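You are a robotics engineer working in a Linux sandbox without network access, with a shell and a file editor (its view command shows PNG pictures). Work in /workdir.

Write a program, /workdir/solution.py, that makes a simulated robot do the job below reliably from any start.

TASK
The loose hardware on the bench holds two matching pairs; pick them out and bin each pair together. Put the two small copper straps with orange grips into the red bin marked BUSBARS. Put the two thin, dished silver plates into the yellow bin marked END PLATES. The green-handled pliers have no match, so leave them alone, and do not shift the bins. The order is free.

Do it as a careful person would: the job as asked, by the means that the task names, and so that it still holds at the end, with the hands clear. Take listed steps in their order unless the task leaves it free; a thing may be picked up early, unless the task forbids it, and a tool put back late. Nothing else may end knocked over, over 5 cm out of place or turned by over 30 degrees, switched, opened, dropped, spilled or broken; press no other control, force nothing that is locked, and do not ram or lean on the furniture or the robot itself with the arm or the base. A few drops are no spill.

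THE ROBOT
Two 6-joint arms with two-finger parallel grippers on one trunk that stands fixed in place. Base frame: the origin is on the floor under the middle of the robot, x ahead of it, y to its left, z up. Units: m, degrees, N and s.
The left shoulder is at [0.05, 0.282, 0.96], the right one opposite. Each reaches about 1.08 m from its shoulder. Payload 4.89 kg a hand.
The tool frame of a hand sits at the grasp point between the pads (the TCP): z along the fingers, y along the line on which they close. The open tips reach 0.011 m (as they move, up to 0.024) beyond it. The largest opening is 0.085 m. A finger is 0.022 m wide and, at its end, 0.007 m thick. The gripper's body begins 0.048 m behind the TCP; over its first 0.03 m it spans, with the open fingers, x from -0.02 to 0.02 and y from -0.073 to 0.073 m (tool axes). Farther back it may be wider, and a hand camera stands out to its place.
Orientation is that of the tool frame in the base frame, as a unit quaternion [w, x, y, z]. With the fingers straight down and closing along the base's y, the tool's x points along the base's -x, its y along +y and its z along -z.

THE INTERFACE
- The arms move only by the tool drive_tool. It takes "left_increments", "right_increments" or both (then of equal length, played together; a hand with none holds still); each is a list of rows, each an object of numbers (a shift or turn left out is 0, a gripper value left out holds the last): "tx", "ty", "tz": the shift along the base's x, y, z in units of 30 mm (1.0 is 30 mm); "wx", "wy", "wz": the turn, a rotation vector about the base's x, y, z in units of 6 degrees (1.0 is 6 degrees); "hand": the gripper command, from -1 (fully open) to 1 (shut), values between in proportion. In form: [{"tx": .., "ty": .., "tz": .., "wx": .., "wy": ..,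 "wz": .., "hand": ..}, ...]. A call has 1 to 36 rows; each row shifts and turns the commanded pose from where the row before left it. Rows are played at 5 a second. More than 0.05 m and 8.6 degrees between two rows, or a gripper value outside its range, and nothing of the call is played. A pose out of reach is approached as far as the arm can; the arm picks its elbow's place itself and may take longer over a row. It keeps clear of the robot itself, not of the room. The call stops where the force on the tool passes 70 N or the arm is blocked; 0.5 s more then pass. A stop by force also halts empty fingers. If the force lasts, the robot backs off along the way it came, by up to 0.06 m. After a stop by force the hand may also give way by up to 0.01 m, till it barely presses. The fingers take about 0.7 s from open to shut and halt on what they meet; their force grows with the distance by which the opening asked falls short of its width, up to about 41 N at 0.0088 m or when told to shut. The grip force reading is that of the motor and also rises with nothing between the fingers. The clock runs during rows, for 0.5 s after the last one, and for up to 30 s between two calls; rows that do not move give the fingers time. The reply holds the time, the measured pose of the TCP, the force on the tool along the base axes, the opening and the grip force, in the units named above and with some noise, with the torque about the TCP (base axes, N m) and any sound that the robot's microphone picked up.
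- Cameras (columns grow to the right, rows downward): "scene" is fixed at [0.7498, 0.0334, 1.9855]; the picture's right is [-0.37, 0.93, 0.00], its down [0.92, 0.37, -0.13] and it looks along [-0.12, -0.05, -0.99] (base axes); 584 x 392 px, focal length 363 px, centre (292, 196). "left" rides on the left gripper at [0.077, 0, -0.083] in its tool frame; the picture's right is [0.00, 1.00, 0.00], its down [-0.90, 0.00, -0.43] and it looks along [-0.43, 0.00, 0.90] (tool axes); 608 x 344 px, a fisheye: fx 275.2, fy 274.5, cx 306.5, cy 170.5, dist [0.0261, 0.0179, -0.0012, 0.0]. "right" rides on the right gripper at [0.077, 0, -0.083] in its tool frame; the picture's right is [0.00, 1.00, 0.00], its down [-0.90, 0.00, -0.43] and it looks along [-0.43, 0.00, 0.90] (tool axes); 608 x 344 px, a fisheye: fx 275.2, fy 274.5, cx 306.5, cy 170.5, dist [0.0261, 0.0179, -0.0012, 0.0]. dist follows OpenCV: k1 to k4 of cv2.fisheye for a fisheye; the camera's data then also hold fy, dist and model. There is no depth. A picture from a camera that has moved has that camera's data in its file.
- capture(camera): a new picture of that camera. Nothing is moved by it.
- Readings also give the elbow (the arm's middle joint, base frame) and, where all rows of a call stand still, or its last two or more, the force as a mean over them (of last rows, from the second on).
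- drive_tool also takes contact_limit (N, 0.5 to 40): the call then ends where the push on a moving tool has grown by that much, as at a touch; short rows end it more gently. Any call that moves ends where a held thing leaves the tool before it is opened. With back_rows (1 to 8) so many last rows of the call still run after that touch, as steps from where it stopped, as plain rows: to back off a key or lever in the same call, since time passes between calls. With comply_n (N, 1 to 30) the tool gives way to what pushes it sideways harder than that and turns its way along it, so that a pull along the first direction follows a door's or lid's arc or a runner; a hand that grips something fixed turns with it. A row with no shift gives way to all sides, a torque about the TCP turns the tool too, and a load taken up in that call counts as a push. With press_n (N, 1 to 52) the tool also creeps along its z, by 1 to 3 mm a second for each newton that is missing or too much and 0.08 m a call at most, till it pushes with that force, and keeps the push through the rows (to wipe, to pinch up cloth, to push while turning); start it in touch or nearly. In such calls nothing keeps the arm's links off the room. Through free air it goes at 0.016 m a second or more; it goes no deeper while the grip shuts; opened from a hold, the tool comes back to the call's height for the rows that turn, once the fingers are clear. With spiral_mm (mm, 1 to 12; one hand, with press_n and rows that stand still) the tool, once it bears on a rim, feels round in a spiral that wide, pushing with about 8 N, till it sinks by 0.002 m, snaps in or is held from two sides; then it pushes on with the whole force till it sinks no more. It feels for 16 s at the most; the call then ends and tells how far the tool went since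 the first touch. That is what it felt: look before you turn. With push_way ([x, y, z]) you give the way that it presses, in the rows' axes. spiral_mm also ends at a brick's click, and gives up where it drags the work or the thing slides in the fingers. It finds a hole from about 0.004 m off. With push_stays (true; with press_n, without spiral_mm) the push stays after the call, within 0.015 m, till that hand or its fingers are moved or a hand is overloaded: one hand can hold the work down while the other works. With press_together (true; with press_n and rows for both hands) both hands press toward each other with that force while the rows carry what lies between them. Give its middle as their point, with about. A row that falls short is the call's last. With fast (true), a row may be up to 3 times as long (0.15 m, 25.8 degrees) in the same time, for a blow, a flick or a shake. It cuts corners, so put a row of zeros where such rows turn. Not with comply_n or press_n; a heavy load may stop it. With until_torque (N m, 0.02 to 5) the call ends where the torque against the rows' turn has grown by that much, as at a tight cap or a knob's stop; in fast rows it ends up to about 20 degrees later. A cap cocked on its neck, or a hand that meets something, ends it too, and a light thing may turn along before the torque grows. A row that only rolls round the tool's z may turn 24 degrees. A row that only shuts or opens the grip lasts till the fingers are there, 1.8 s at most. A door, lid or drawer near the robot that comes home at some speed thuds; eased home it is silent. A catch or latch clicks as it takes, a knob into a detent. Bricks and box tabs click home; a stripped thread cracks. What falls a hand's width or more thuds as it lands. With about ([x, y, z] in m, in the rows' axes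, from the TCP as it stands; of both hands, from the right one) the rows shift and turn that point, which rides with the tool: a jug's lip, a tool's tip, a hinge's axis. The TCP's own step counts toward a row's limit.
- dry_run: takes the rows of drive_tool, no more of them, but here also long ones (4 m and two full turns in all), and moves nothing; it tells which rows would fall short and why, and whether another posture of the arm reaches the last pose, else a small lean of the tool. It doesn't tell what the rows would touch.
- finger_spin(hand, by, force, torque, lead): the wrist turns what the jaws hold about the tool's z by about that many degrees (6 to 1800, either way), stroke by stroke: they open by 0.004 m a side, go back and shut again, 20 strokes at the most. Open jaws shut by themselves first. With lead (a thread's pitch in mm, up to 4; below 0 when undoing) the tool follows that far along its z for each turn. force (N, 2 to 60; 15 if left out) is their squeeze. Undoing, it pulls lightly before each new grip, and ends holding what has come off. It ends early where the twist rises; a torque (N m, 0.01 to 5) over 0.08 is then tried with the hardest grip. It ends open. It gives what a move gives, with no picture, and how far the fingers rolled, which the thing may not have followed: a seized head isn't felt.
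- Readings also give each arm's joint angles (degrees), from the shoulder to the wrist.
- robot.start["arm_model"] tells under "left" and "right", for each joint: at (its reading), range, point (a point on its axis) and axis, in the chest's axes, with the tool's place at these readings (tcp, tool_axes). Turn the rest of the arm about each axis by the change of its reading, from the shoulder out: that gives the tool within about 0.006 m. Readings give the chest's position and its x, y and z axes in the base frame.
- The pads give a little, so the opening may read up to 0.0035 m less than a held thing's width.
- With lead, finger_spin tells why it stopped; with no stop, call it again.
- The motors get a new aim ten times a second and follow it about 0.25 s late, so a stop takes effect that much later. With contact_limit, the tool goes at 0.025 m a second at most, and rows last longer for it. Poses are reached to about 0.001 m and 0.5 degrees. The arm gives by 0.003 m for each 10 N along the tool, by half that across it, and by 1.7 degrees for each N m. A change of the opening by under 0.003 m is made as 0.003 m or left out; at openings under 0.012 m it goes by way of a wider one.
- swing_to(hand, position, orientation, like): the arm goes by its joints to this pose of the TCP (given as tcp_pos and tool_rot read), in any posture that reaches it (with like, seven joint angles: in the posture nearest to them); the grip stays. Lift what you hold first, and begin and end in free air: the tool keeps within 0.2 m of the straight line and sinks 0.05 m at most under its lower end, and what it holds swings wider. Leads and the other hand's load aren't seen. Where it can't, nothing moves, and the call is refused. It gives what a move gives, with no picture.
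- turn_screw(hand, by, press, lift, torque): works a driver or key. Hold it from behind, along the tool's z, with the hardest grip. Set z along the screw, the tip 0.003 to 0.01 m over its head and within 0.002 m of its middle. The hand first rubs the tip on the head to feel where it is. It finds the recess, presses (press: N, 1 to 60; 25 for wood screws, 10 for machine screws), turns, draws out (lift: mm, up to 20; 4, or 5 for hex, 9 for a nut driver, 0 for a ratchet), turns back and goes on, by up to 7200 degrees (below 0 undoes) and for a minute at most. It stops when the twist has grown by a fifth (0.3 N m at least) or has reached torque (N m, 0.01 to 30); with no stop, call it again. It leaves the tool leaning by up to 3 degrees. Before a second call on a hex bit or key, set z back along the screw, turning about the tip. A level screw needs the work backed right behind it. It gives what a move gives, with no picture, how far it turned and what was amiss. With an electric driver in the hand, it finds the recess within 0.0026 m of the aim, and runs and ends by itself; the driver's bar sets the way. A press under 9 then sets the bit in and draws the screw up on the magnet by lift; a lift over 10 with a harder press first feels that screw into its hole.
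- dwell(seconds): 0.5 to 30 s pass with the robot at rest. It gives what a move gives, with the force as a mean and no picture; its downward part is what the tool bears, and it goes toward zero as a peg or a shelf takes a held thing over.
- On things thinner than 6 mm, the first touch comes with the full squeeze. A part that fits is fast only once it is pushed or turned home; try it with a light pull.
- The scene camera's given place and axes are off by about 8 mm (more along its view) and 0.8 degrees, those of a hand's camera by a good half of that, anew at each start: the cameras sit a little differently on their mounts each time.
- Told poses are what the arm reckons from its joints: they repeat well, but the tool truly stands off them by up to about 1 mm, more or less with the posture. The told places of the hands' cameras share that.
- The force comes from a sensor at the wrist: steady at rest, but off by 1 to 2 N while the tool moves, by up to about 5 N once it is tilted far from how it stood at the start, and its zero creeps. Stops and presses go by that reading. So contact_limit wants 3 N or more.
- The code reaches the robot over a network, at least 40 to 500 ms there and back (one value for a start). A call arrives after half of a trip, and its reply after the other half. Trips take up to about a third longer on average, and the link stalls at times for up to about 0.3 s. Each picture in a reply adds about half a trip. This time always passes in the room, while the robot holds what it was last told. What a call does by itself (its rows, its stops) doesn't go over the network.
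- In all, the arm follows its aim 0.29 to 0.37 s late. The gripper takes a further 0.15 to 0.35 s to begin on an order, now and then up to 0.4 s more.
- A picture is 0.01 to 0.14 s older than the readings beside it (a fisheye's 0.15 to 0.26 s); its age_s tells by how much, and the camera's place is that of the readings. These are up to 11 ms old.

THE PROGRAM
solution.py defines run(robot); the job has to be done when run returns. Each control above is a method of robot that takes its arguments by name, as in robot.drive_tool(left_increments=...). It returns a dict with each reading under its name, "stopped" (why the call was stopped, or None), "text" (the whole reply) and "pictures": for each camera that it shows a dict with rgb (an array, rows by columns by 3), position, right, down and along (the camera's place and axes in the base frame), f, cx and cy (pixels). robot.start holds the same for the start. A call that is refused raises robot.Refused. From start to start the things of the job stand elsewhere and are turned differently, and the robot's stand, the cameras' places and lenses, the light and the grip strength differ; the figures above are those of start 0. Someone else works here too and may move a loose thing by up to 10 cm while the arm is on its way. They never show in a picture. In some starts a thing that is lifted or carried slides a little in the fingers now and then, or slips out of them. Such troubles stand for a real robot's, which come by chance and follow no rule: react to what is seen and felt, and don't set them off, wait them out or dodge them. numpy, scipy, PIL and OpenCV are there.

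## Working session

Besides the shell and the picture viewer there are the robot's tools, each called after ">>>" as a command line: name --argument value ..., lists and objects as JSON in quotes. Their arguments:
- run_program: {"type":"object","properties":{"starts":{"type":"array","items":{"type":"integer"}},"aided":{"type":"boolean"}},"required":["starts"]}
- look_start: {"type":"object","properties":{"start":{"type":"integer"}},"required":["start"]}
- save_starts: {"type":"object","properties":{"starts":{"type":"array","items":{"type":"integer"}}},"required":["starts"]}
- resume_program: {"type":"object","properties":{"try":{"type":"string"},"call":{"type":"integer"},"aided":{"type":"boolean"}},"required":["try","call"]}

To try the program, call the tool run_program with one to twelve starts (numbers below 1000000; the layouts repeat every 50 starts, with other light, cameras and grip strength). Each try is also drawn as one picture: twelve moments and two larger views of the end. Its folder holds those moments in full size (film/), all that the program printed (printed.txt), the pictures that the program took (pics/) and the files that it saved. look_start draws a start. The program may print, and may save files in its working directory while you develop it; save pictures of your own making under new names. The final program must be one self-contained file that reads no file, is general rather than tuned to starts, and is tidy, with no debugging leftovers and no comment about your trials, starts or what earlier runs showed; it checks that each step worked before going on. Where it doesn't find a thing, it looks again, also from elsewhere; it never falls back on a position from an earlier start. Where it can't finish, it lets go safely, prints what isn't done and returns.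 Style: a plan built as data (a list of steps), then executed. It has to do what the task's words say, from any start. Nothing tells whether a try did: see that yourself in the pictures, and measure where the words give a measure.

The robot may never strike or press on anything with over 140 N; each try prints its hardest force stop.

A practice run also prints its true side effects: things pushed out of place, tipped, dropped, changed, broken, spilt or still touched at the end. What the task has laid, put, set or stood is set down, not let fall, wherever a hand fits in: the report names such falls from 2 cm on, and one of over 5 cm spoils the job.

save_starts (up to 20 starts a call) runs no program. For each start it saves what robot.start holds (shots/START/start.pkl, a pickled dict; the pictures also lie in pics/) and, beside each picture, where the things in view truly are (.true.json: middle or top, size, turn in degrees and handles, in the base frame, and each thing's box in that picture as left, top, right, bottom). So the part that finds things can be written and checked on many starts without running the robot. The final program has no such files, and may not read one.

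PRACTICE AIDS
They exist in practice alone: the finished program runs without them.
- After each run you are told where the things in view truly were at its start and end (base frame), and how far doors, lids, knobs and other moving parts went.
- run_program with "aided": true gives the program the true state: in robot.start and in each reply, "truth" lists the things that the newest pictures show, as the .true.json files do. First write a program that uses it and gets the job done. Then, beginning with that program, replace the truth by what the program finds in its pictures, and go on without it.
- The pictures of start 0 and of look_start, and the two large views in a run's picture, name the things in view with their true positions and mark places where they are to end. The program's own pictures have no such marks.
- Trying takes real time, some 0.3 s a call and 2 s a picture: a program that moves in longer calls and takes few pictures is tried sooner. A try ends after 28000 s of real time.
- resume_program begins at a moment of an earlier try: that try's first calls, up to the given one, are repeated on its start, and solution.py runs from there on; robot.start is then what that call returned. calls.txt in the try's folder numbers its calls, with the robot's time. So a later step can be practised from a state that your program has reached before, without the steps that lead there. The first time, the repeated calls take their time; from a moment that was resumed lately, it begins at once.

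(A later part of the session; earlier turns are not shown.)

View /workdir/dev/m0.png

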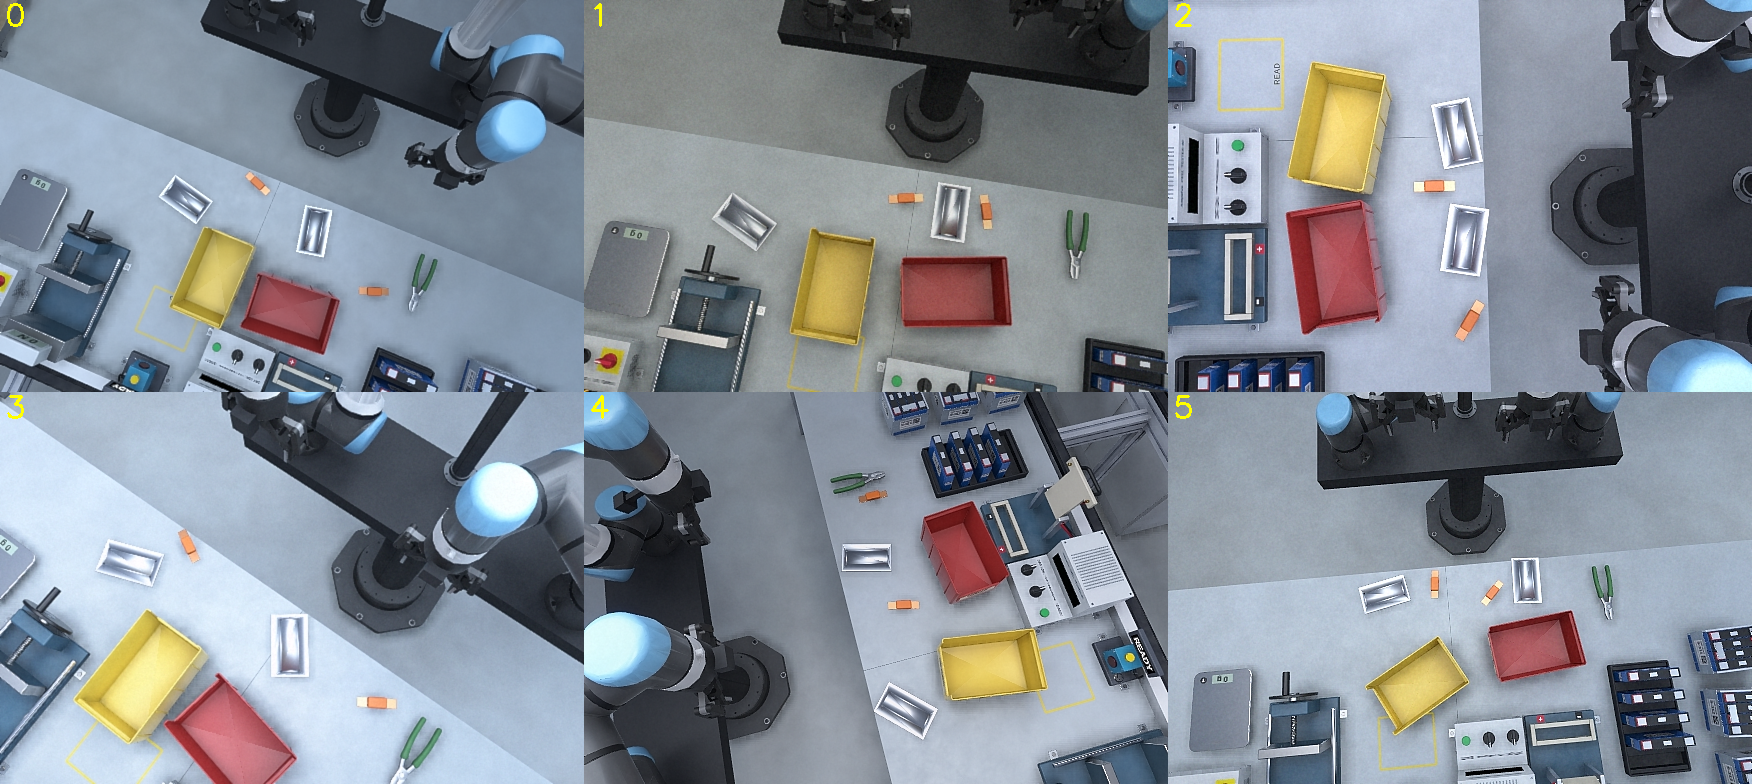

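View /workdir/dev/m1.png

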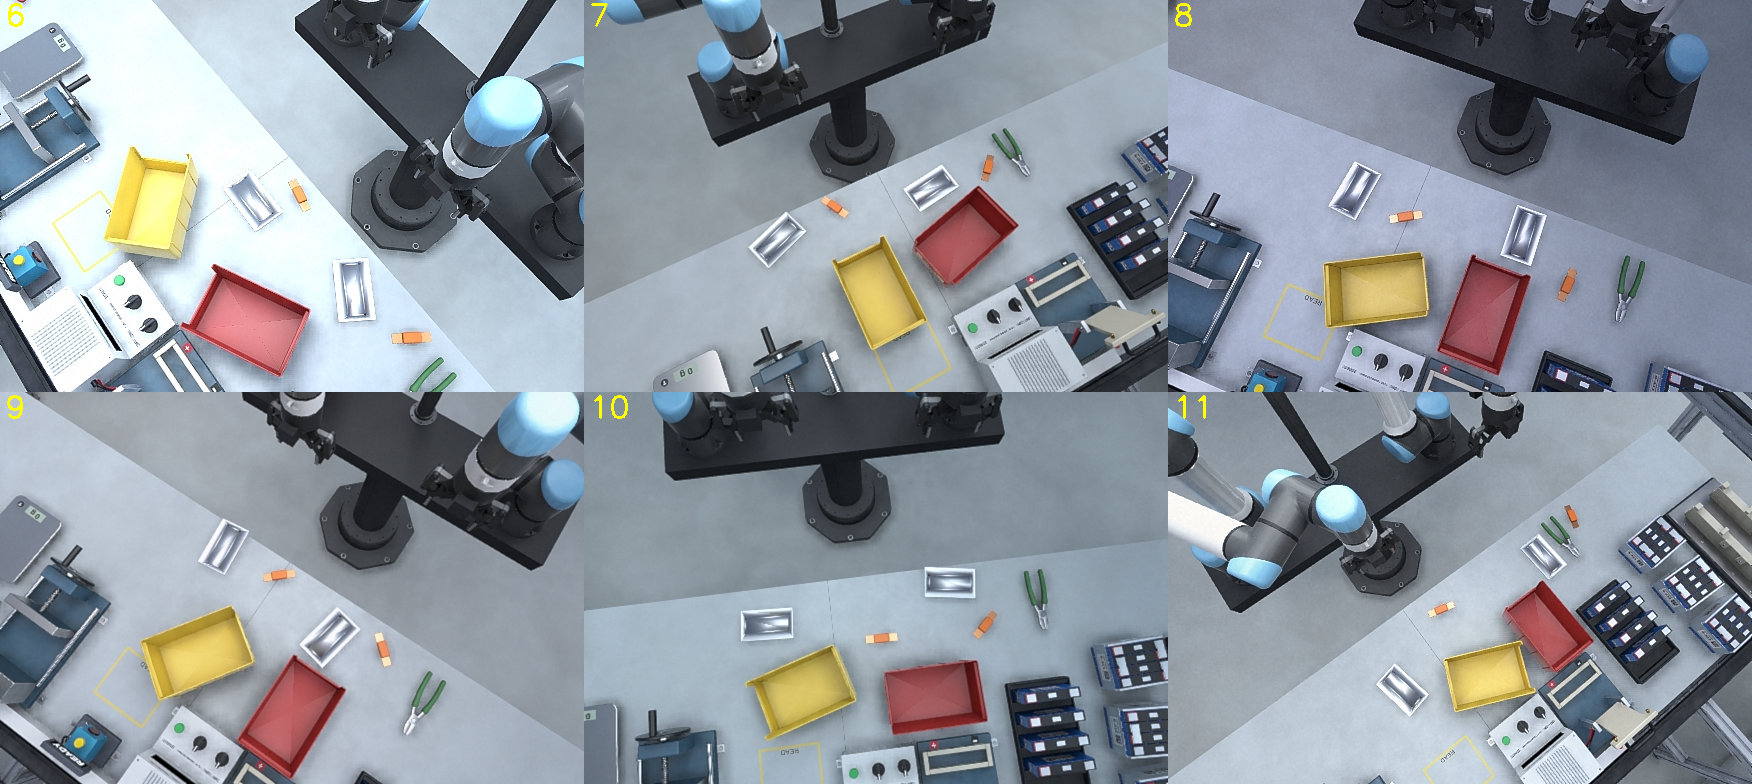

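View /workdir/dev/m2.png

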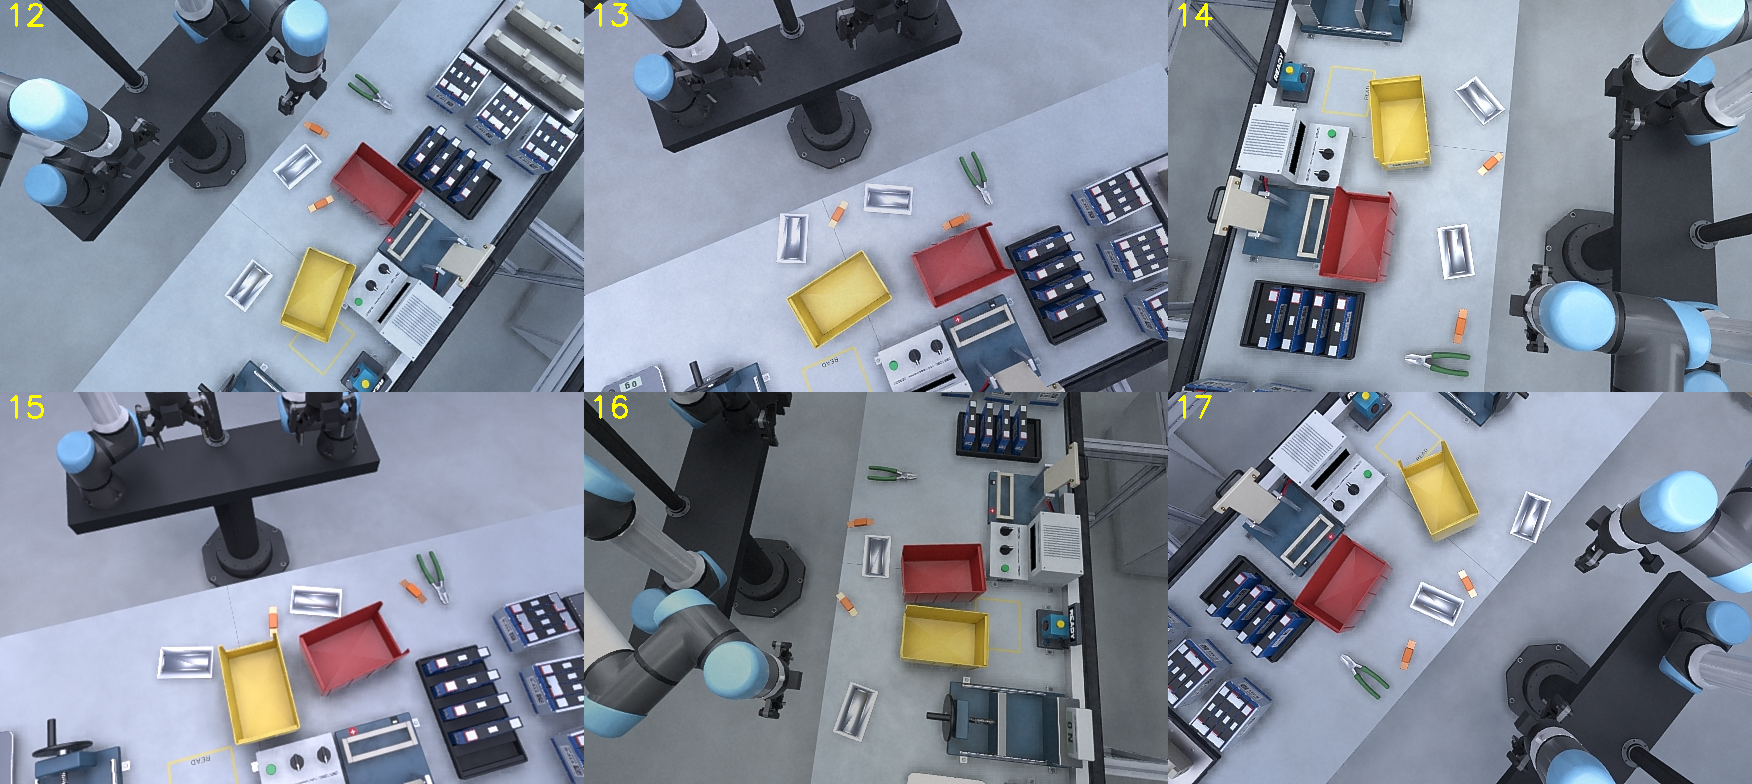

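```bash
cd /workdir; cat > dev/lib.py <<'E'
import numpy as np, cv2, pickle, json
from scipy.spatial.transform import Rotation as Rot
def quat2R(q): return Rot.from_quat([q[1],q[2],q[3],q[0]]).as_matrix()
def R2quat(R):
    q=Rot.from_matrix(R).as_quat(); return [float(q[3]),float(q[0]),float(q[1]),float(q[2])]
DOWN=np.diag([-1.,1,-1])
def Rz(d): return Rot.from_euler('z',d,degrees=True).as_matrix()
def Ry(d): return Rot.from_euler('y',d,degrees=True).as_matrix()
def Rx(d): return Rot.from_euler('x',d,degrees=True).as_matrix()
class Arm:
    def __init__(s,robot,side):
        s.r=robot;s.side=side;s.last=robot.start;s.sync(robot.start)
    def sync(s,rep):
        s.last=rep
        s.p=np.array(rep[s.side+'_tcp_pos']);s.R=quat2R(rep[s.side+'_tool_rot'])
    def rows(s,p,R,step=0.04,turn=7.5,hand=None):
        d=np.array(p)-s.p; w=Rot.from_matrix(R@s.R.T).as_rotvec(degrees=True)
        n=max(1,int(np.ceil(max(np.linalg.norm(d)/step,np.linalg.norm(w)/turn))))
        row=dict(zip(['tx','ty','tz','wx','wy','wz'],map(float,list(d/n/0.03)+list(w/n/6))))
        if hand is not None: row['hand']=hand
        return [dict(row) for _ in range(n)]
    def go(s,p,R=None,step=0.04,turn=7.5,hand=None,**kw):
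        R=s.R if R is None else R
        rows=s.rows(p,R,step,turn,hand)
        for i in range(0,len(rows),36):
            rep=s.r.drive_tool(**{s.side+'_increments':rows[i:i+36]},**kw); s.sync(rep)
            if rep['stopped']: break
        return rep
    def grip(s,h):
        rep=s.r.drive_tool(**{s.side+'_increments':[{'hand':h}]}); s.sync(rep); return rep
    def show(s,tag=''):
        l=s.last;k=s.side
        print(tag,'t',l['t'],'p',l[k+'_tcp_pos'],'F',l[k+'_ft_force'],'T',l[k+'_wrist_torque'],'w',l[k+'_gripper_width'],'gf',l[k+'_finger_force'],'j',l[k+'_joint angles'],'stop',l['stopped'])
    def cam(s,pos,R):
        return s.go(np.array(pos)-R@np.array([0.077,0,-0.083]),R)
E
cat dev/lib.py > solution.py; cat >> solution.py <<'E'
def run(robot):
    print(robot.start['truth'])
    T=[t for t in robot.start['truth']] 
    L=Arm(robot,'left')
    c=np.array([0.695,0.086,0.863])
    R=Rz(11)@DOWN
    rep=L.go(c+[0,0,0.2],R);L.show(); print(rep['text'], rep['pictures'].keys())
    rep=robot.capture(camera='left'); print(rep['text'],rep.keys())
    L.go(c+[0.04,0,0.06],R);L.show(); robot.capture(camera='left')
    L.go(c+[0.04,0,0.03],R);L.show(); robot.capture(camera='left')
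    L.go(c+[-0.03,0,0.03],R);L.show(); robot.capture(camera='left')
    R=Rz(11)@Ry(-55)@DOWN
    L.go(c+[-0.1,0,0.08],R);L.show(); robot.capture(camera='left')
    R=Rz(11)@Ry(-90)@DOWN
    L.go(c+[-0.2,-0.03,0.08],R);L.show(); robot.capture(camera='left')
    L.go(c+[-0.2,-0.03,-0.05],R);L.show(); robot.capture(camera='left')
    L.go(c+[-0.15,-0.02,-0.072],R);L.show(); robot.capture(camera='left')
E
```

```text
(no output)
```

```bash
cd /workdir; python - <<'E'
import pickle,cv2,numpy as np
d=pickle.load(open('shots/0/start.pkl','rb'))
a=d['pictures']['left']['rgb'][140:250,170:280]
d=pickle.load(open('shots/2/start.pkl','rb'))
b=d['pictures']['scene']['rgb'][80:190,230:340]
cv2.imwrite('dev/z.png',cv2.resize(np.hstack([a,b]),None,fx=6,fy=6,interpolation=cv2.INTER_CUBIC)[:,:,::-1])
E
```

```text
(no output)
```

View /workdir/dev/z.png

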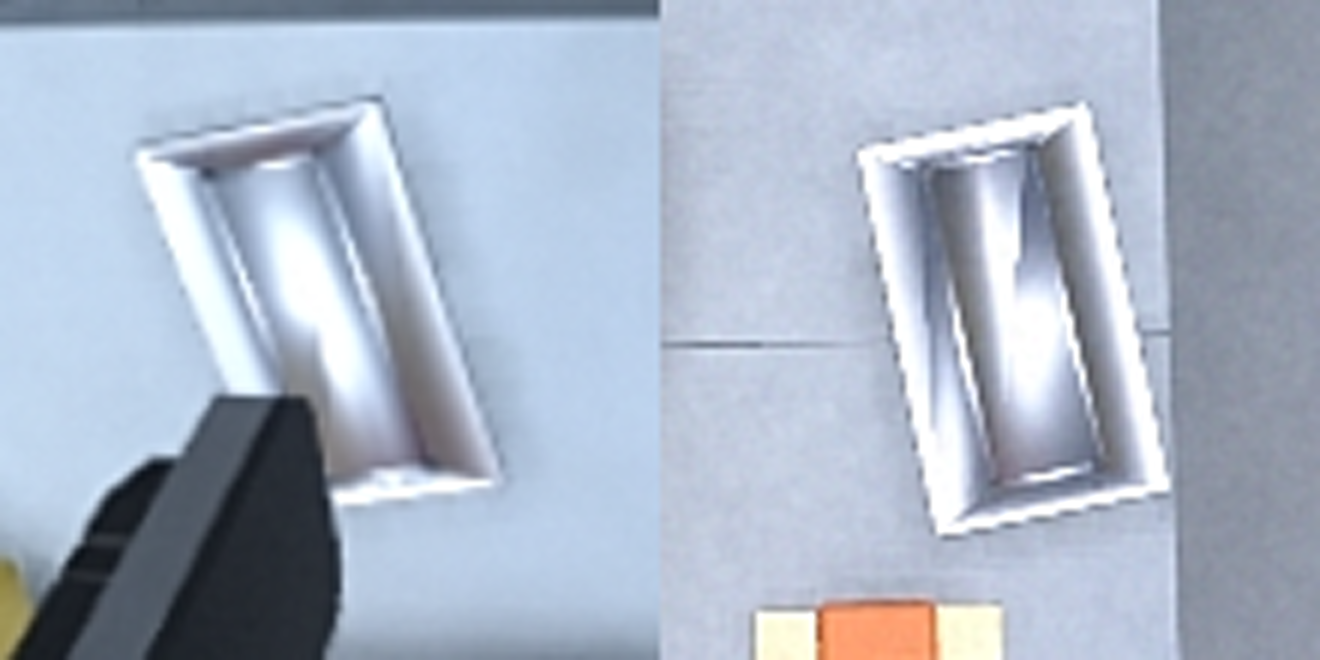

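>>> run_program --starts '[0]' --aided true

```text
start 0: the program ran to its end; ended at 14 s after 16 calls; force stops 0; side effects: none; picture: runs/002_start0/film.png
truly, at the start (base frame, m): copper busbar middle [0.795, 0.319, 0.867], turned 110.0 degrees; parts bin middle [0.929, 0.102, 0.922], turned 4.0 degrees; copper busbar middle [0.624, -0.133, 0.867], turned -110.0 degrees; end plate middle [0.695, 0.086, 0.863], turned -169.0 degrees; parts bin middle [0.92, -0.131, 0.922], turned -90.0 degrees; end plate middle [0.754, -0.321, 0.863], turned -103.0 degrees
truly, at the end (base frame, m): copper busbar middle [0.795, 0.319, 0.867], turned 110.0 degrees; parts bin middle [0.929, 0.102, 0.922], turned 4.0 degrees; copper busbar middle [0.624, -0.133, 0.867], turned -110.0 degrees; end plate middle [0.695, 0.086, 0.863], turned -169.0 degrees; parts bin middle [0.92, -0.131, 0.922], turned -90.0 degrees; end plate middle [0.754, -0.321, 0.863], turned -103.0 degrees; pliers middle [0.721, 0.431, 0.868], turned 0.0 degrees
truly, parts that move: tester power switch turns from 0 (shut) to 90 (open) degrees: 0 at the start, 0 to 0 on the way, 0 at the end; tester mode dial turns from 0 (shut) to 100 (open) degrees: 0 at the start, 0 to 0 on the way, 0 at the end; tester start button slides from 0 (shut) to 5 (open) mm: -0 at the start, -0 to -0 on the way, -0 at the end
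e': 'end plate', 'centre': [0.695, 0.086, 0.863], 'size': [0.148, 0.088, 0.006], 'yaw': -169.0, 'tilt': 0, 'foot_top_z': [0.86, 0.866]}, {'name': 'parts bin', 'centre': [0.92, -0.131, 0.922], 'size': [0.15, 0.235, 0.125], 'yaw': -90.0, 'tilt': 0, 'foot_top_z': [0.86, 0.985], 'handles': [[0.806, -0.131, 0.925]]}, {'name': 'end plate', 'centre': [0.754, -0.321, 0.863], 'size': [0.148, 0.088, 0.006], 'yaw': -103.0, 'tilt': 0, 'foot_top_z': [0.86, 0.866]}]
 t 2.3 p [0.6942, 0.0861, 1.0631] F [0.0, 0.5, 0.3] T [-0.07, 0.02, 0.0] w 0.0853 gf 0.1 j [17.0, 30.1, 0.0, 63.3, 93.4, 90.1, 27.7] stop None
t: 2.3
left_tcp_pos: [0.6942, 0.0861, 1.0631]
left_tool_rot: [0.001, -0.093, 0.996, 0.0]
left_ft_force: [0.0, 0.5, 0.3]
left_wrist_torque: [-0.07, 0.02, 0.0]
left_gripper_width: 0.0853
left_finger_force: 0.1
left_joint angles: [17.0, 30.1, 0.0, 63.3, 93.4, 90.1, 27.7]
left_elbow: [0.2618, 0.351, 1.328]
right_tcp_pos: [0.3567, -0.1524, 1.2702]
right_tool_rot: [0.0, 0.001, 1.0, 0.001]
right_ft_force: [0.1, -0.2, 0.1]
right_wrist_torque: [0.03, 0.04, 0.01]
right_gripper_width: 0.0853
right_finger_force: 0.0
right_joint angles: [22.4, -12.4, 0.0, 82.0, 69.6, 89.9, 22.4]
right_elbow: [-0.0272, -0.448, 1.375]
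left joints allow a turn about the tool's z of: [200.0, -140.0]
chest position: [-0.0004, -0.0001, 0.9599]
chest axes: [[1.0, -0.0001, 0.0003], [0.0001, 1.0, 0.0], [-0.0003, 0.0, 1.0]] dict_keys([])
taken dict_keys(['stopped', 'text', 'taken', 'truth', 'pictures'])
 t 4.0 p [0.735, 0.0863, 0.9226] F [0.0, -0.3, 0.6] T [0.03, 0.0, 0.0] w 0.0853 gf 0.0 j [16.1, 39.3, 0.0, 69.1, 108.4, 90.0, 27.2] stop None
 t 5.3 p [0.7352, 0.0862, 0.8929] F [0.8, 0.2, 0.2] T [-0.04, 0.11, 0.0] w 0.0853 gf 0.0 j [16.1, 40.8, 0.0, 71.2, 112.0, 90.0, 27.2] stop None
 t 6.7 p [0.665, 0.0861, 0.8928] F [0.5, 0.2, 0.0] T [-0.02, 0.08, 0.0] w 0.0853 gf 0.0 j [17.7, 32.8, 0.0, 85.0, 117.9, 90.0, 28.5] stop None
 t 9.2 p [0.5942, 0.0865, 0.9439] F [0.7, 0.5, -2.6] T [0.07, -0.18, -0.03] w 0.0853 gf 0.1 j [32.0, 27.6, 0.0, 118.6, 192.3, 123.6, 28.4] stop None
 t 11.1 p [0.509, 0.0601, 0.9421] F [0.0, 0.6, -3.3] T [0.14, -0.36, -0.05] w 0.0853 gf 0.1 j [45.5, 48.4, 0.0, 115.9, 245.1, 146.6, 7.7] stop None
 t 12.2 p [0.5091, 0.06, 0.9402] F [-0.2, 0.9, -3.6] T [0.15, -0.4, -0.11] w 0.0853 gf 0.1 j [45.5, 48.8, 0.0, 115.7, 245.4, 146.6, 7.6] stop None
 t 13.4 p [0.5091, 0.0599, 0.9394] F [-0.5, 1.0, -3.4] T [0.15, -0.38, -0.13] w 0.0853 gf 0.1 j [45.5, 48.9, 0.0, 115.7, 245.5, 146.6, 7.6] stop None
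```

```bash
cd /workdir; ls -R runs/002_start0; cat runs/002_start0/calls.txt; cat > dev/sheet.py <<'E'
import sys,cv2,numpy as np,glob
out=sys.argv[1];cols=int(sys.argv[2]);sc=float(sys.argv[3]);fs=sys.argv[4:]
ims=[]
for f in fs:
    im=cv2.imread(f); im=cv2.resize(im,None,fx=sc,fy=sc,interpolation=cv2.INTER_CUBIC if sc>1 else cv2.INTER_AREA)
    cv2.putText(im,'/'.join(f.split('/')[-3::2]),(3,14),0,.45,(0,255,255),1);ims.append(im)
H=max(i.shape[0] for i in ims);W=max(i.shape[1] for i in ims)
rows=-(-len(ims)//cols)
S=np.zeros((rows*H,cols*W,3),np.uint8)
for k,i in enumerate(ims): S[k//cols*H:k//cols*H+i.shape[0],k%cols*W:k%cols*W+i.shape[1]]=i
cv2.imwrite(out,S)
E
python dev/sheet.py dev/z.png 2 1.4 $(ls runs/002_start0/pics/*left.png | tail -8 | head -6)
```

```text
runs/002_start0:
calls.txt
film
film.png
pics
printed.txt
solution.py

runs/002_start0/film:
00_0s.png
01_0s.png
02_5s.png
03_5s.png
04_5s.png
05_5s.png
06_11s.png
07_11s.png
08_11s.png
09_11s.png
10_14s.png
11_14s.png

runs/002_start0/pics:
000_left.json
000_left.png
000_right.json
000_right.png
000_scene.json
000_scene.png
002_left.json
002_left.png
004_left.json
004_left.png
007_left.json
007_left.png
009_left.json
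009_left.png
011_left.json
011_left.png
014_left.json
014_left.png
016_left.json
016_left.png
018_left.json
018_left.png
1 2.3 s drive_tool
2 2.5 s capture
3 4.0 s drive_tool
4 4.2 s capture
5 5.3 s drive_tool
6 5.5 s capture
7 6.7 s drive_tool
8 6.8 s capture
9 9.2 s drive_tool
10 9.3 s capture
11 11.1 s drive_tool
12 11.3 s capture
13 12.2 s drive_tool
14 12.4 s capture
15 13.4 s drive_tool
16 13.5 s capture
```

View /workdir/dev/z.png

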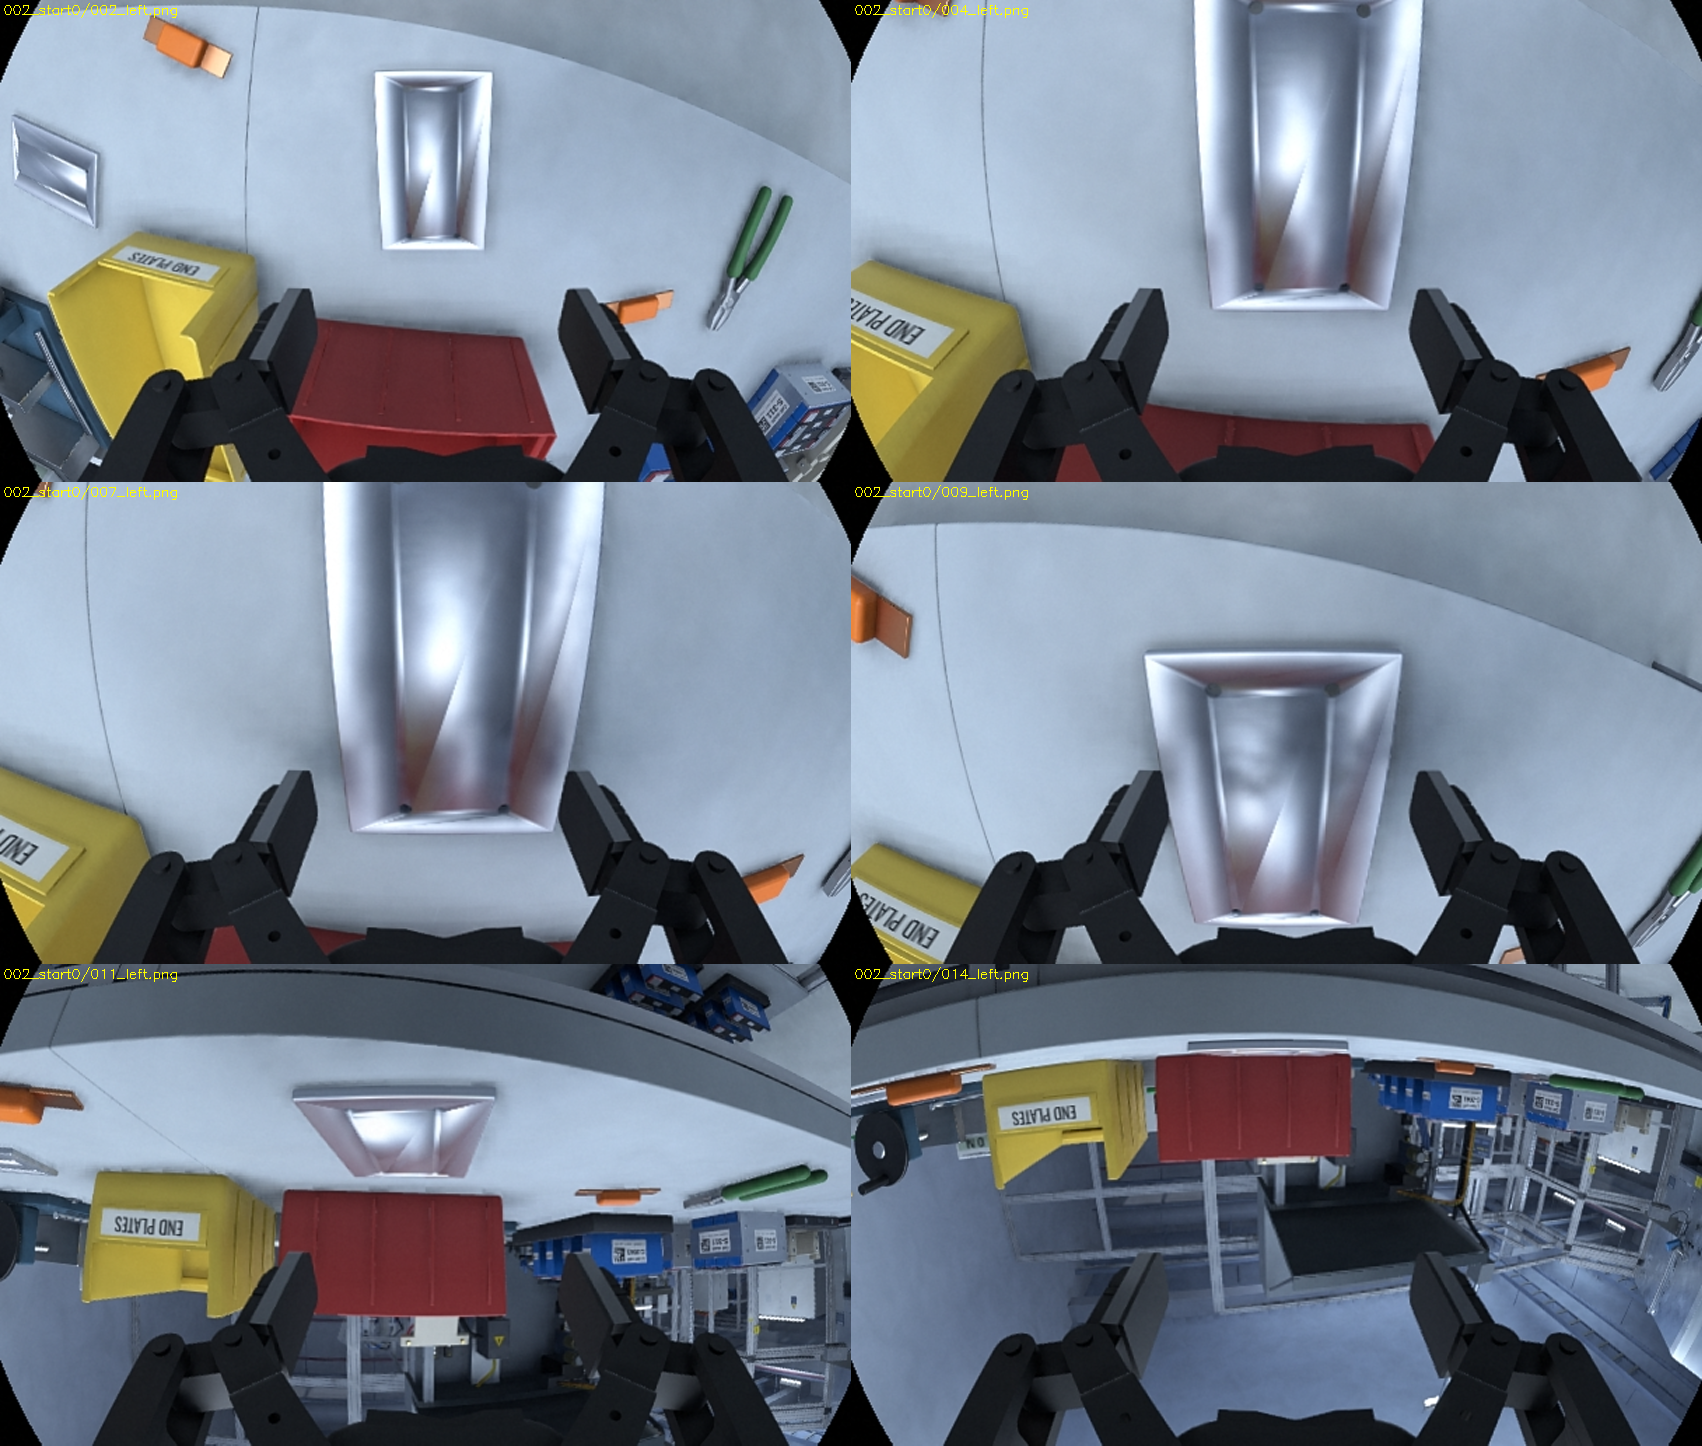

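View /workdir/runs/002_start0/film.png

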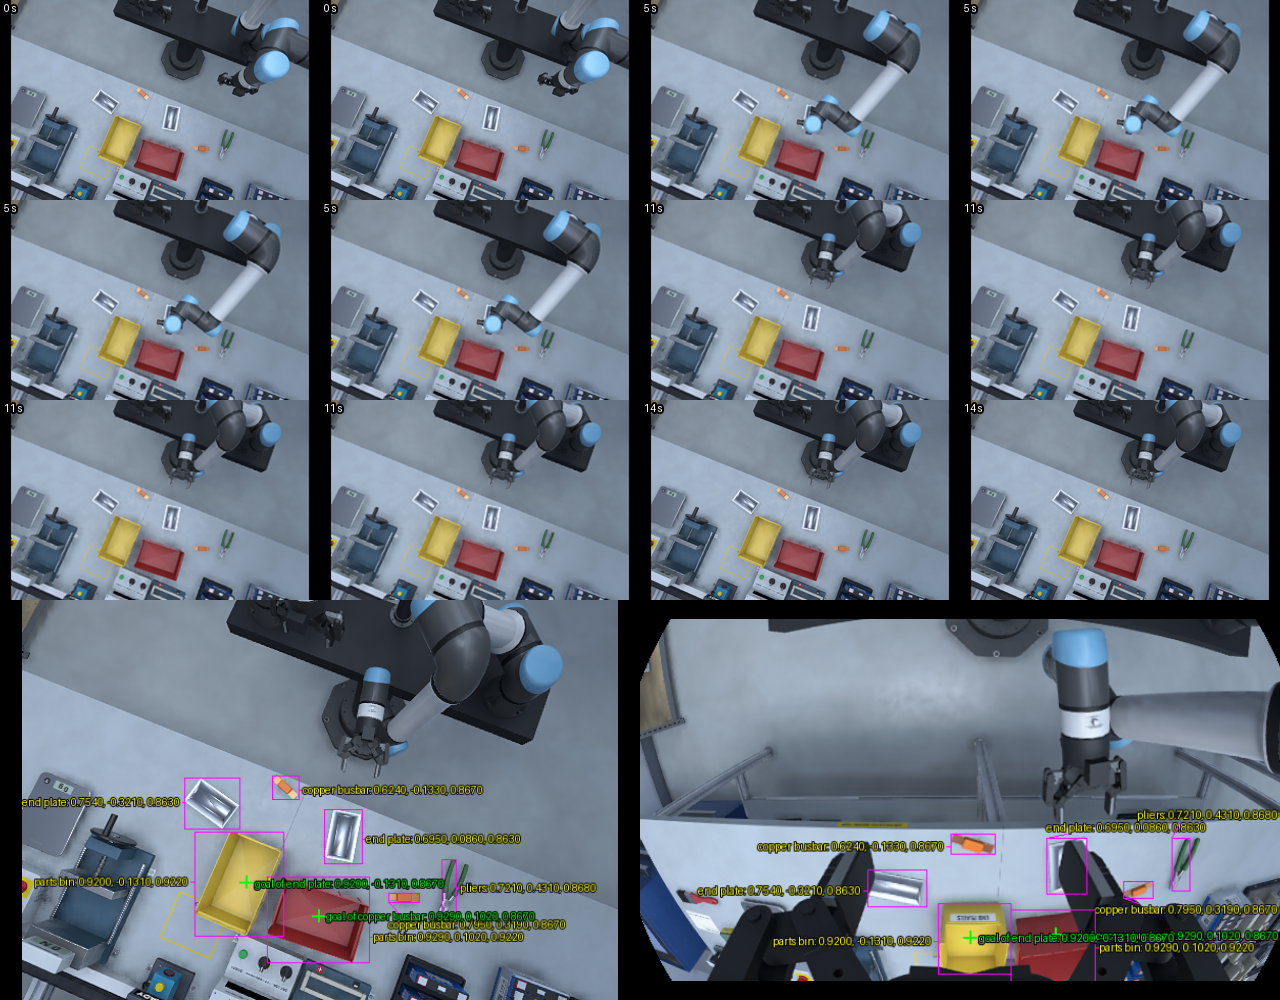

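```bash
cd /workdir; cat >> dev/lib.py <<'E'
def axang(a,t):
    K=np.array([[0,-a[2],a[1]],[a[2],0,-a[0]],[-a[1],a[0],0]])
    return np.eye(3)+np.sin(t)*K+(1-np.cos(t))*K@K
class Kin:
    def __init__(s,start,side):
        m=start['arm_model'][side]; k=[0,1,3,4,5,6]
        C=np.array(start['chest axes']).T; o=np.array(start['chest position'])
        s.q0=np.array(m['at'])[k]; s.rng=np.array(m['range'])[k]
        s.pt=np.array(m['point'])[k]@C.T+o; s.ax=np.array(m['axis'])[k]@C.T; s.ax/=np.linalg.norm(s.ax,axis=1)[:,None]
        s.tcp=C@np.array(m['tcp'])+o; s.R0=C@np.array(m['tool_axes']).T
    def fk(s,q):
        R=np.eye(3);t=np.zeros(3);P=[];A=[]
        for i in range(6):
            P.append(R@s.pt[i]+t);A.append(R@s.ax[i])
            Ri=axang(s.ax[i],np.radians(q[i]-s.q0[i]))
            t=t+R@(s.pt[i]-Ri@s.pt[i]);R=R@Ri
        return R@s.tcp+t,R@s.R0,np.array(P),np.array(A)
    def ik(s,p,R,q):
        q=np.array(q,float)
        for it in range(100):
            pp,RR,P,A=s.fk(q)
            e=np.r_[p-pp,0.3*Rot.from_matrix(R@RR.T).as_rotvec()]
            if np.linalg.norm(e)<1e-4: return q
            J=np.vstack([np.cross(A,pp-P).T,0.3*A.T])
            d=np.degrees(J.T@np.linalg.solve(J@J.T+1e-4*np.eye(6),e))
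            q=np.clip(q+d/max(1,np.abs(d).max()/15),s.rng[:,0],s.rng[:,1])
        return None
def frame(z,x):
    z=np.array(z,float);z/=np.linalg.norm(z);x=np.array(x,float);x-=z*(x@z);x/=np.linalg.norm(x)
    return np.c_[x,np.cross(z,x),z]
E
cat dev/lib.py > solution.py; cat >> solution.py <<'E'
def run(robot):
    L=Arm(robot,'left');Rr=Arm(robot,'right')
    # right camera looks horizontally along +y
    Rc=np.array([[0,1,0],[-0.903,0,-0.43],[-0.43,0,0.903]]).T
    W=np.c_[[-1,0,0],[0,0,1],[0,1,0]].astype(float)
    Rt=Rx(-10)@W@Rc.T
    R=Rx(55)@Rz(90)@DOWN
    print(Rt,R)
    L.go([0.6,0.2,1.05],DOWN);L.show()
    Rr.cam([0.6,-0.08,1.2],Rx(45)@Rz(90)@DOWN);Rr.show()
    for yaw in [0,45,90]:
        L.go([0.6,0.12,1.03],Rz(yaw)@DOWN);L.show()
        robot.capture(camera='right')
    Rr.cam([0.6,-0.1,1.12],Rx(55)@Rz(-90)@DOWN);Rr.show()
    for yaw in [90,0,-90]:
        L.go([0.6,0.12,1.03],Rz(yaw)@DOWN);L.show()
        robot.capture(camera='right')
E
python - <<'E'
import sys;sys.path.insert(0,'dev')
from lib import *
d=pickle.load(open('shots/0/start.pkl','rb'))
K=Kin(d,'right')
print(K.fk([45.5, 48.9, 115.7, 245.5, 146.6, 7.6])[0], Kin(d,'left').fk([45.5, 48.9, 115.7, 245.5, 146.6, 7.6]))
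for R in [Rx(45)@Rz(90)@DOWN,Rx(55)@Rz(-90)@DOWN,Rx(65)@Rz(-90)@DOWN,Rx(55)@Rz(90)@DOWN]:
    print(R.round(2), R@[-0.43,0,0.903])
    p=np.array([0.6,-0.1,1.12])-R@[0.077,0,-0.083]
    print(p,K.ik(p,R,K.q0))
E
```

```text
[ 0.50916408 -0.05999789  0.93915661] (array([0.50913985, 0.05983848, 0.93893386]), array([[-8.54114526e-02, -1.98119169e-01,  9.76449701e-01],
       [-1.68522405e-02,  9.80178265e-01,  1.97401344e-01],
       [-9.96203576e-01,  4.05063931e-04, -8.70568268e-02]]), array([[ 0.0598    ,  0.4199    ,  0.9599    ],
       [-0.03868129,  0.32315929,  0.9599    ],
       [ 0.27929742,  0.18651651,  1.23927782],
       [ 0.35219675,  0.11231251,  0.86128719],
       [ 0.26166994,  0.0233549 ,  0.86127315],
       [ 0.37039522,  0.03173154,  0.95127634]]), array([[ 0.00000000e+00,  0.00000000e+00, -1.00000000e+00],
       [ 7.13249219e-01,  7.00910516e-01,  0.00000000e+00],
       [ 7.13249219e-01,  7.00910516e-01,  4.54705188e-19],
       [-7.13249219e-01, -7.00910516e-01, -8.99273547e-18],
       [ 1.10872277e-01, -1.12824052e-01,  9.87409779e-01],
       [-9.76449603e-01, -1.97401324e-01,  8.70568181e-02]]))
[[-0.   -1.    0.  ]
 [-0.71  0.    0.71]
 [-0.71  0.   -0.71]] [ 9.54791801e-17  9.42573339e-01 -3.34461508e-01]
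[0.6        0.01313708 1.11575736] [ 12.98187928  15.0192525   90.58999713 118.26483671  46.45086377
 -71.9378378 ]
[[-0.    1.    0.  ]
 [ 0.57  0.    0.82]
 [ 0.82  0.   -0.57]] [ 9.54791801e-17  4.93056428e-01 -8.70174901e-01]
[ 0.6        -0.07617577  1.00931845] [  1.23384664  16.46181665 108.10457945 126.32149906  35.02375839
  92.15472967]
[[-0.    1.    0.  ]
 [ 0.42  0.    0.91]
 [ 0.91  0.   -0.42]] [ 9.54791801e-17  6.36670079e-01 -7.71336639e-01]
[ 0.6        -0.05731806  1.01513698] [  0.99367967  19.08253495 110.13436206 131.34247427  25.0183331
  92.35661229]
[[-0.   -1.    0.  ]
 [-0.57  0.    0.82]
 [-0.82  0.   -0.57]] [ 9.54791801e-17  9.86332164e-01 -1.65704143e-01]
[0.6        0.01215501 1.13546786] [ 10.25904402  14.15246281  94.04920075 122.4673487   36.29210117
 -72.48148138]
```

```bash
cd /workdir; cat dev/lib.py > solution.py; cat >> solution.py <<'E'
def run(robot):
    L=Arm(robot,'left');Rr=Arm(robot,'right')
    L.go([0.62,0.2,1.05],DOWN);L.show()
    Rr.cam([0.62,-0.19,1.09],Rx(60)@Rz(90)@DOWN);Rr.show()
    for yaw,h in [(0,-1),(90,-1),(90,0),(90,1),(-90,1),(0,1)]:
        L.go([0.62,0.09,0.99],Rz(yaw)@DOWN);L.grip(h);L.show()
        robot.capture(camera='right')
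    robot.capture(camera='left')
    # probe the plate and the bench
    c=np.array([0.695,0.086,0.863]);R=Rz(11)@DOWN
    for off in [0,0.036,0.075]:
        p=c+Rz(11)@[0,off,0]
        L.go([p[0],p[1],0.9],R)
        L.go([p[0],p[1],0.87],R,step=0.001,contact_limit=4);L.show('probe %g'%off)
        L.sync(robot.dwell(seconds=0.5));L.show()
        L.go([p[0],p[1],0.91],R)
    L.go([0.7,0.0,1.1],Rz(-60)@DOWN); robot.capture(camera='left')
    Rr.go([0.5,-0.3,1.2],DOWN)
    L.go([0.6,0.3,1.2],DOWN)
    Rr.go([0.85,-0.13,1.08],Ry(-25)@Rz(180)@DOWN);Rr.show();robot.capture(camera='right')
    Rr.go([0.75,-0.13,1.06],Ry(-15)@Rz(180)@DOWN);Rr.show();robot.capture(camera='right')
E
```

```text
(no output)
```

>>> run_program --starts '[0]' --aided true

```text
start 0: the program ran to its end; ended at 66 s after 41 calls; force stops 0; side effects: none; picture: runs/003_start0/film.png
truly, at the start (base frame, m): copper busbar middle [0.795, 0.319, 0.867], turned 110.0 degrees; parts bin middle [0.929, 0.102, 0.922], turned 4.0 degrees; copper busbar middle [0.624, -0.133, 0.867], turned -110.0 degrees; end plate middle [0.695, 0.086, 0.863], turned -169.0 degrees; parts bin middle [0.92, -0.131, 0.922], turned -90.0 degrees; end plate middle [0.754, -0.321, 0.863], turned -103.0 degrees
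truly, at the end (base frame, m): copper busbar middle [0.795, 0.319, 0.867], turned 110.0 degrees; parts bin middle [0.929, 0.102, 0.922], turned 4.0 degrees; copper busbar middle [0.624, -0.133, 0.867], turned -110.0 degrees; end plate middle [0.695, 0.086, 0.863], turned -169.0 degrees; parts bin middle [0.92, -0.131, 0.922], turned -90.0 degrees; end plate middle [0.754, -0.321, 0.863], turned -103.0 degrees; pliers middle [0.721, 0.431, 0.868], turned 0.0 degrees; tester start button middle [1.105, -0.051, 0.913], slid to -0.0 (shut 0.0, open 0.005); tester mode dial middle [1.105, 0.012, 0.918], turned to 0.0 degrees (shut 0.0, open 100.0); tester power switch middle [1.105, 0.078, 0.918], turned to 0.0 degrees (shut 0.0, open 90.0); press screw handwheel middle [0.94, -0.51, 0.946], turned to 0.0 degrees (shut 0.0, open 1800.0)
truly, parts that move: tester power switch turns from 0 (shut) to 90 (open) degrees: 0 at the start, 0 to 0 on the way, 0 at the end; tester mode dial turns from 0 (shut) to 100 (open) degrees: 0 at the start, 0 to 0 on the way, 0 at the end; tester start button slides from 0 (shut) to 5 (open) mm: -0 at the start, -0 to -0 on the way, -0 at the end; press screw handwheel turns from 0 (shut) to 1800 (open) degrees: 0 at the start, 0 to 0 on the way, 0 at the end; reader trigger button slides from 0 (shut) to 5 (open) mm: -0 at the start, -0 to -0 on the way, -0 at the end
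2] F [0.4, 0.0, -0.3] T [0.0, 0.06, 0.0] w 0.0853 gf 0.2 j [18.6, 22.5, 0.0, 85.5, 108.1, 89.9, 18.5] stop None
 t 12.4 p [0.6202, 0.0898, 0.9907] F [0.6, 0.1, -0.2] T [-0.01, 0.08, -0.01] w 0.0853 gf 0.1 j [18.7, 22.6, 0.0, 85.2, 107.9, 90.2, 108.6] stop None
 t 15.1 p [0.6199, 0.0898, 0.9899] F [0.3, 0.4, -0.1] T [-0.07, 0.04, -0.01] w 0.0428 gf 0.1 j [18.7, 22.6, 0.0, 85.2, 107.8, 90.0, 108.8] stop None
 t 18.3 p [0.6199, 0.0898, 0.9899] F [0.2, 0.1, 0.0] T [-0.02, 0.03, -0.01] w 0.0 gf 30.2 j [18.7, 22.6, 0.0, 85.2, 107.8, 90.0, 108.8] stop None
 t 22.1 p [0.6209, 0.0914, 0.9901] F [0.2, -0.4, 0.0] T [0.05, 0.02, -0.01] w 0.0 gf 29.4 j [18.4, 22.6, 0.0, 85.3, 107.8, 89.8, 175.3] stop None
 t 28.1 p [0.6207, 0.0895, 0.9901] F [0.4, -0.3, -0.4] T [0.05, 0.04, -0.01] w 0.0 gf 29.7 j [18.6, 22.6, 0.0, 85.2, 107.9, 90.0, 18.7] stop None
probe 0 t 33.5 p [0.6954, 0.0859, 0.8897] F [0.2, 0.0, 0.5] T [0.0, 0.06, 0.01] w 0.0 gf 30.6 j [17.0, 36.4, 0.0, 79.4, 115.8, 89.9, 28.0] stop stopped in row 14 (left hand): the force on the tool changed by as much as was asked; the commanded pose now lies on the row's line, as far along as the tool got
 t 34.6 p [0.6954, 0.0859, 0.8897] F [0.3, -0.1, 0.0] T [0.01, 0.06, 0.0] w 0.0 gf 29.9 j [17.0, 36.4, 0.0, 79.4, 115.8, 89.9, 28.0] stop None
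probe 0.036 t 39.9 p [0.6881, 0.121, 0.8897] F [0.4, -0.3, 0.6] T [0.07, 0.09, 0.0] w 0.0 gf 29.6 j [14.6, 33.7, 0.0, 84.0, 117.8, 90.7, 25.6] stop stopped in row 14 (left hand): the force on the tool changed by as much as was asked; the commanded pose now lies on the row's line, as far along as the tool got
 t 41.0 p [0.6881, 0.121, 0.8897] F [0.4, -0.3, 0.0] T [0.06, 0.08, 0.0] w 0.0 gf 29.6 j [14.6, 33.6, 0.0, 84.1, 117.8, 90.6, 25.6] stop None
probe 0.075 t 47.3 p [0.6809, 0.1595, 0.8837] F [0.5, -0.5, 0.1] T [0.07, 0.06, 0.0] w 0.0 gf 29.9 j [11.2, 31.3, 0.0, 88.9, 120.1, 89.7, 22.2] stop stopped in row 19 (left hand): the force on the tool changed by as much as was asked; the commanded pose now lies on the row's line, as far along as the tool got
 t 48.4 p [0.6809, 0.1594, 0.8837] F [0.6, -0.1, 0.5] T [0.03, 0.1, 0.0] w 0.0 gf 30.0 j [11.3, 31.5, 0.0, 88.5, 119.7, 90.2, 22.3] stop None
 t 64.0 p [0.8501, -0.1287, 1.0805] F [-0.4, 0.1, 1.9] T [0.0, 0.04, -0.01] w 0.0853 gf 0.0 j [12.6, 36.6, 0.0, 59.7, 121.0, 95.1, -168.6] stop None
 t 65.6 p [0.7501, -0.13, 1.0596] F [-0.1, 0.5, 0.8] T [-0.03, 0.03, -0.02] w 0.0853 gf 0.0 j [13.6, 27.2, 0.0, 73.1, 115.2, 93.5, -166.9] stop None
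```

```bash
cd /workdir; ls runs/003_start0/pics/*.png; python dev/sheet.py dev/z.png 2 1.4 $(ls runs/003_start0/pics/*right.png | tail -8 | head -6);  python dev/sheet.py dev/z2.png 2 1.4 $(ls runs/003_start0/pics/*right.png | tail -2) $(ls runs/003_start0/pics/*left.png | tail -2)
```

```text
runs/003_start0/pics/000_left.png
runs/003_start0/pics/000_right.png
runs/003_start0/pics/000_scene.png
runs/003_start0/pics/006_right.png
runs/003_start0/pics/010_right.png
runs/003_start0/pics/013_right.png
runs/003_start0/pics/017_right.png
runs/003_start0/pics/020_right.png
runs/003_start0/pics/024_right.png
runs/003_start0/pics/025_left.png
runs/003_start0/pics/042_left.png
runs/003_start0/pics/048_right.png
runs/003_start0/pics/050_right.png
```

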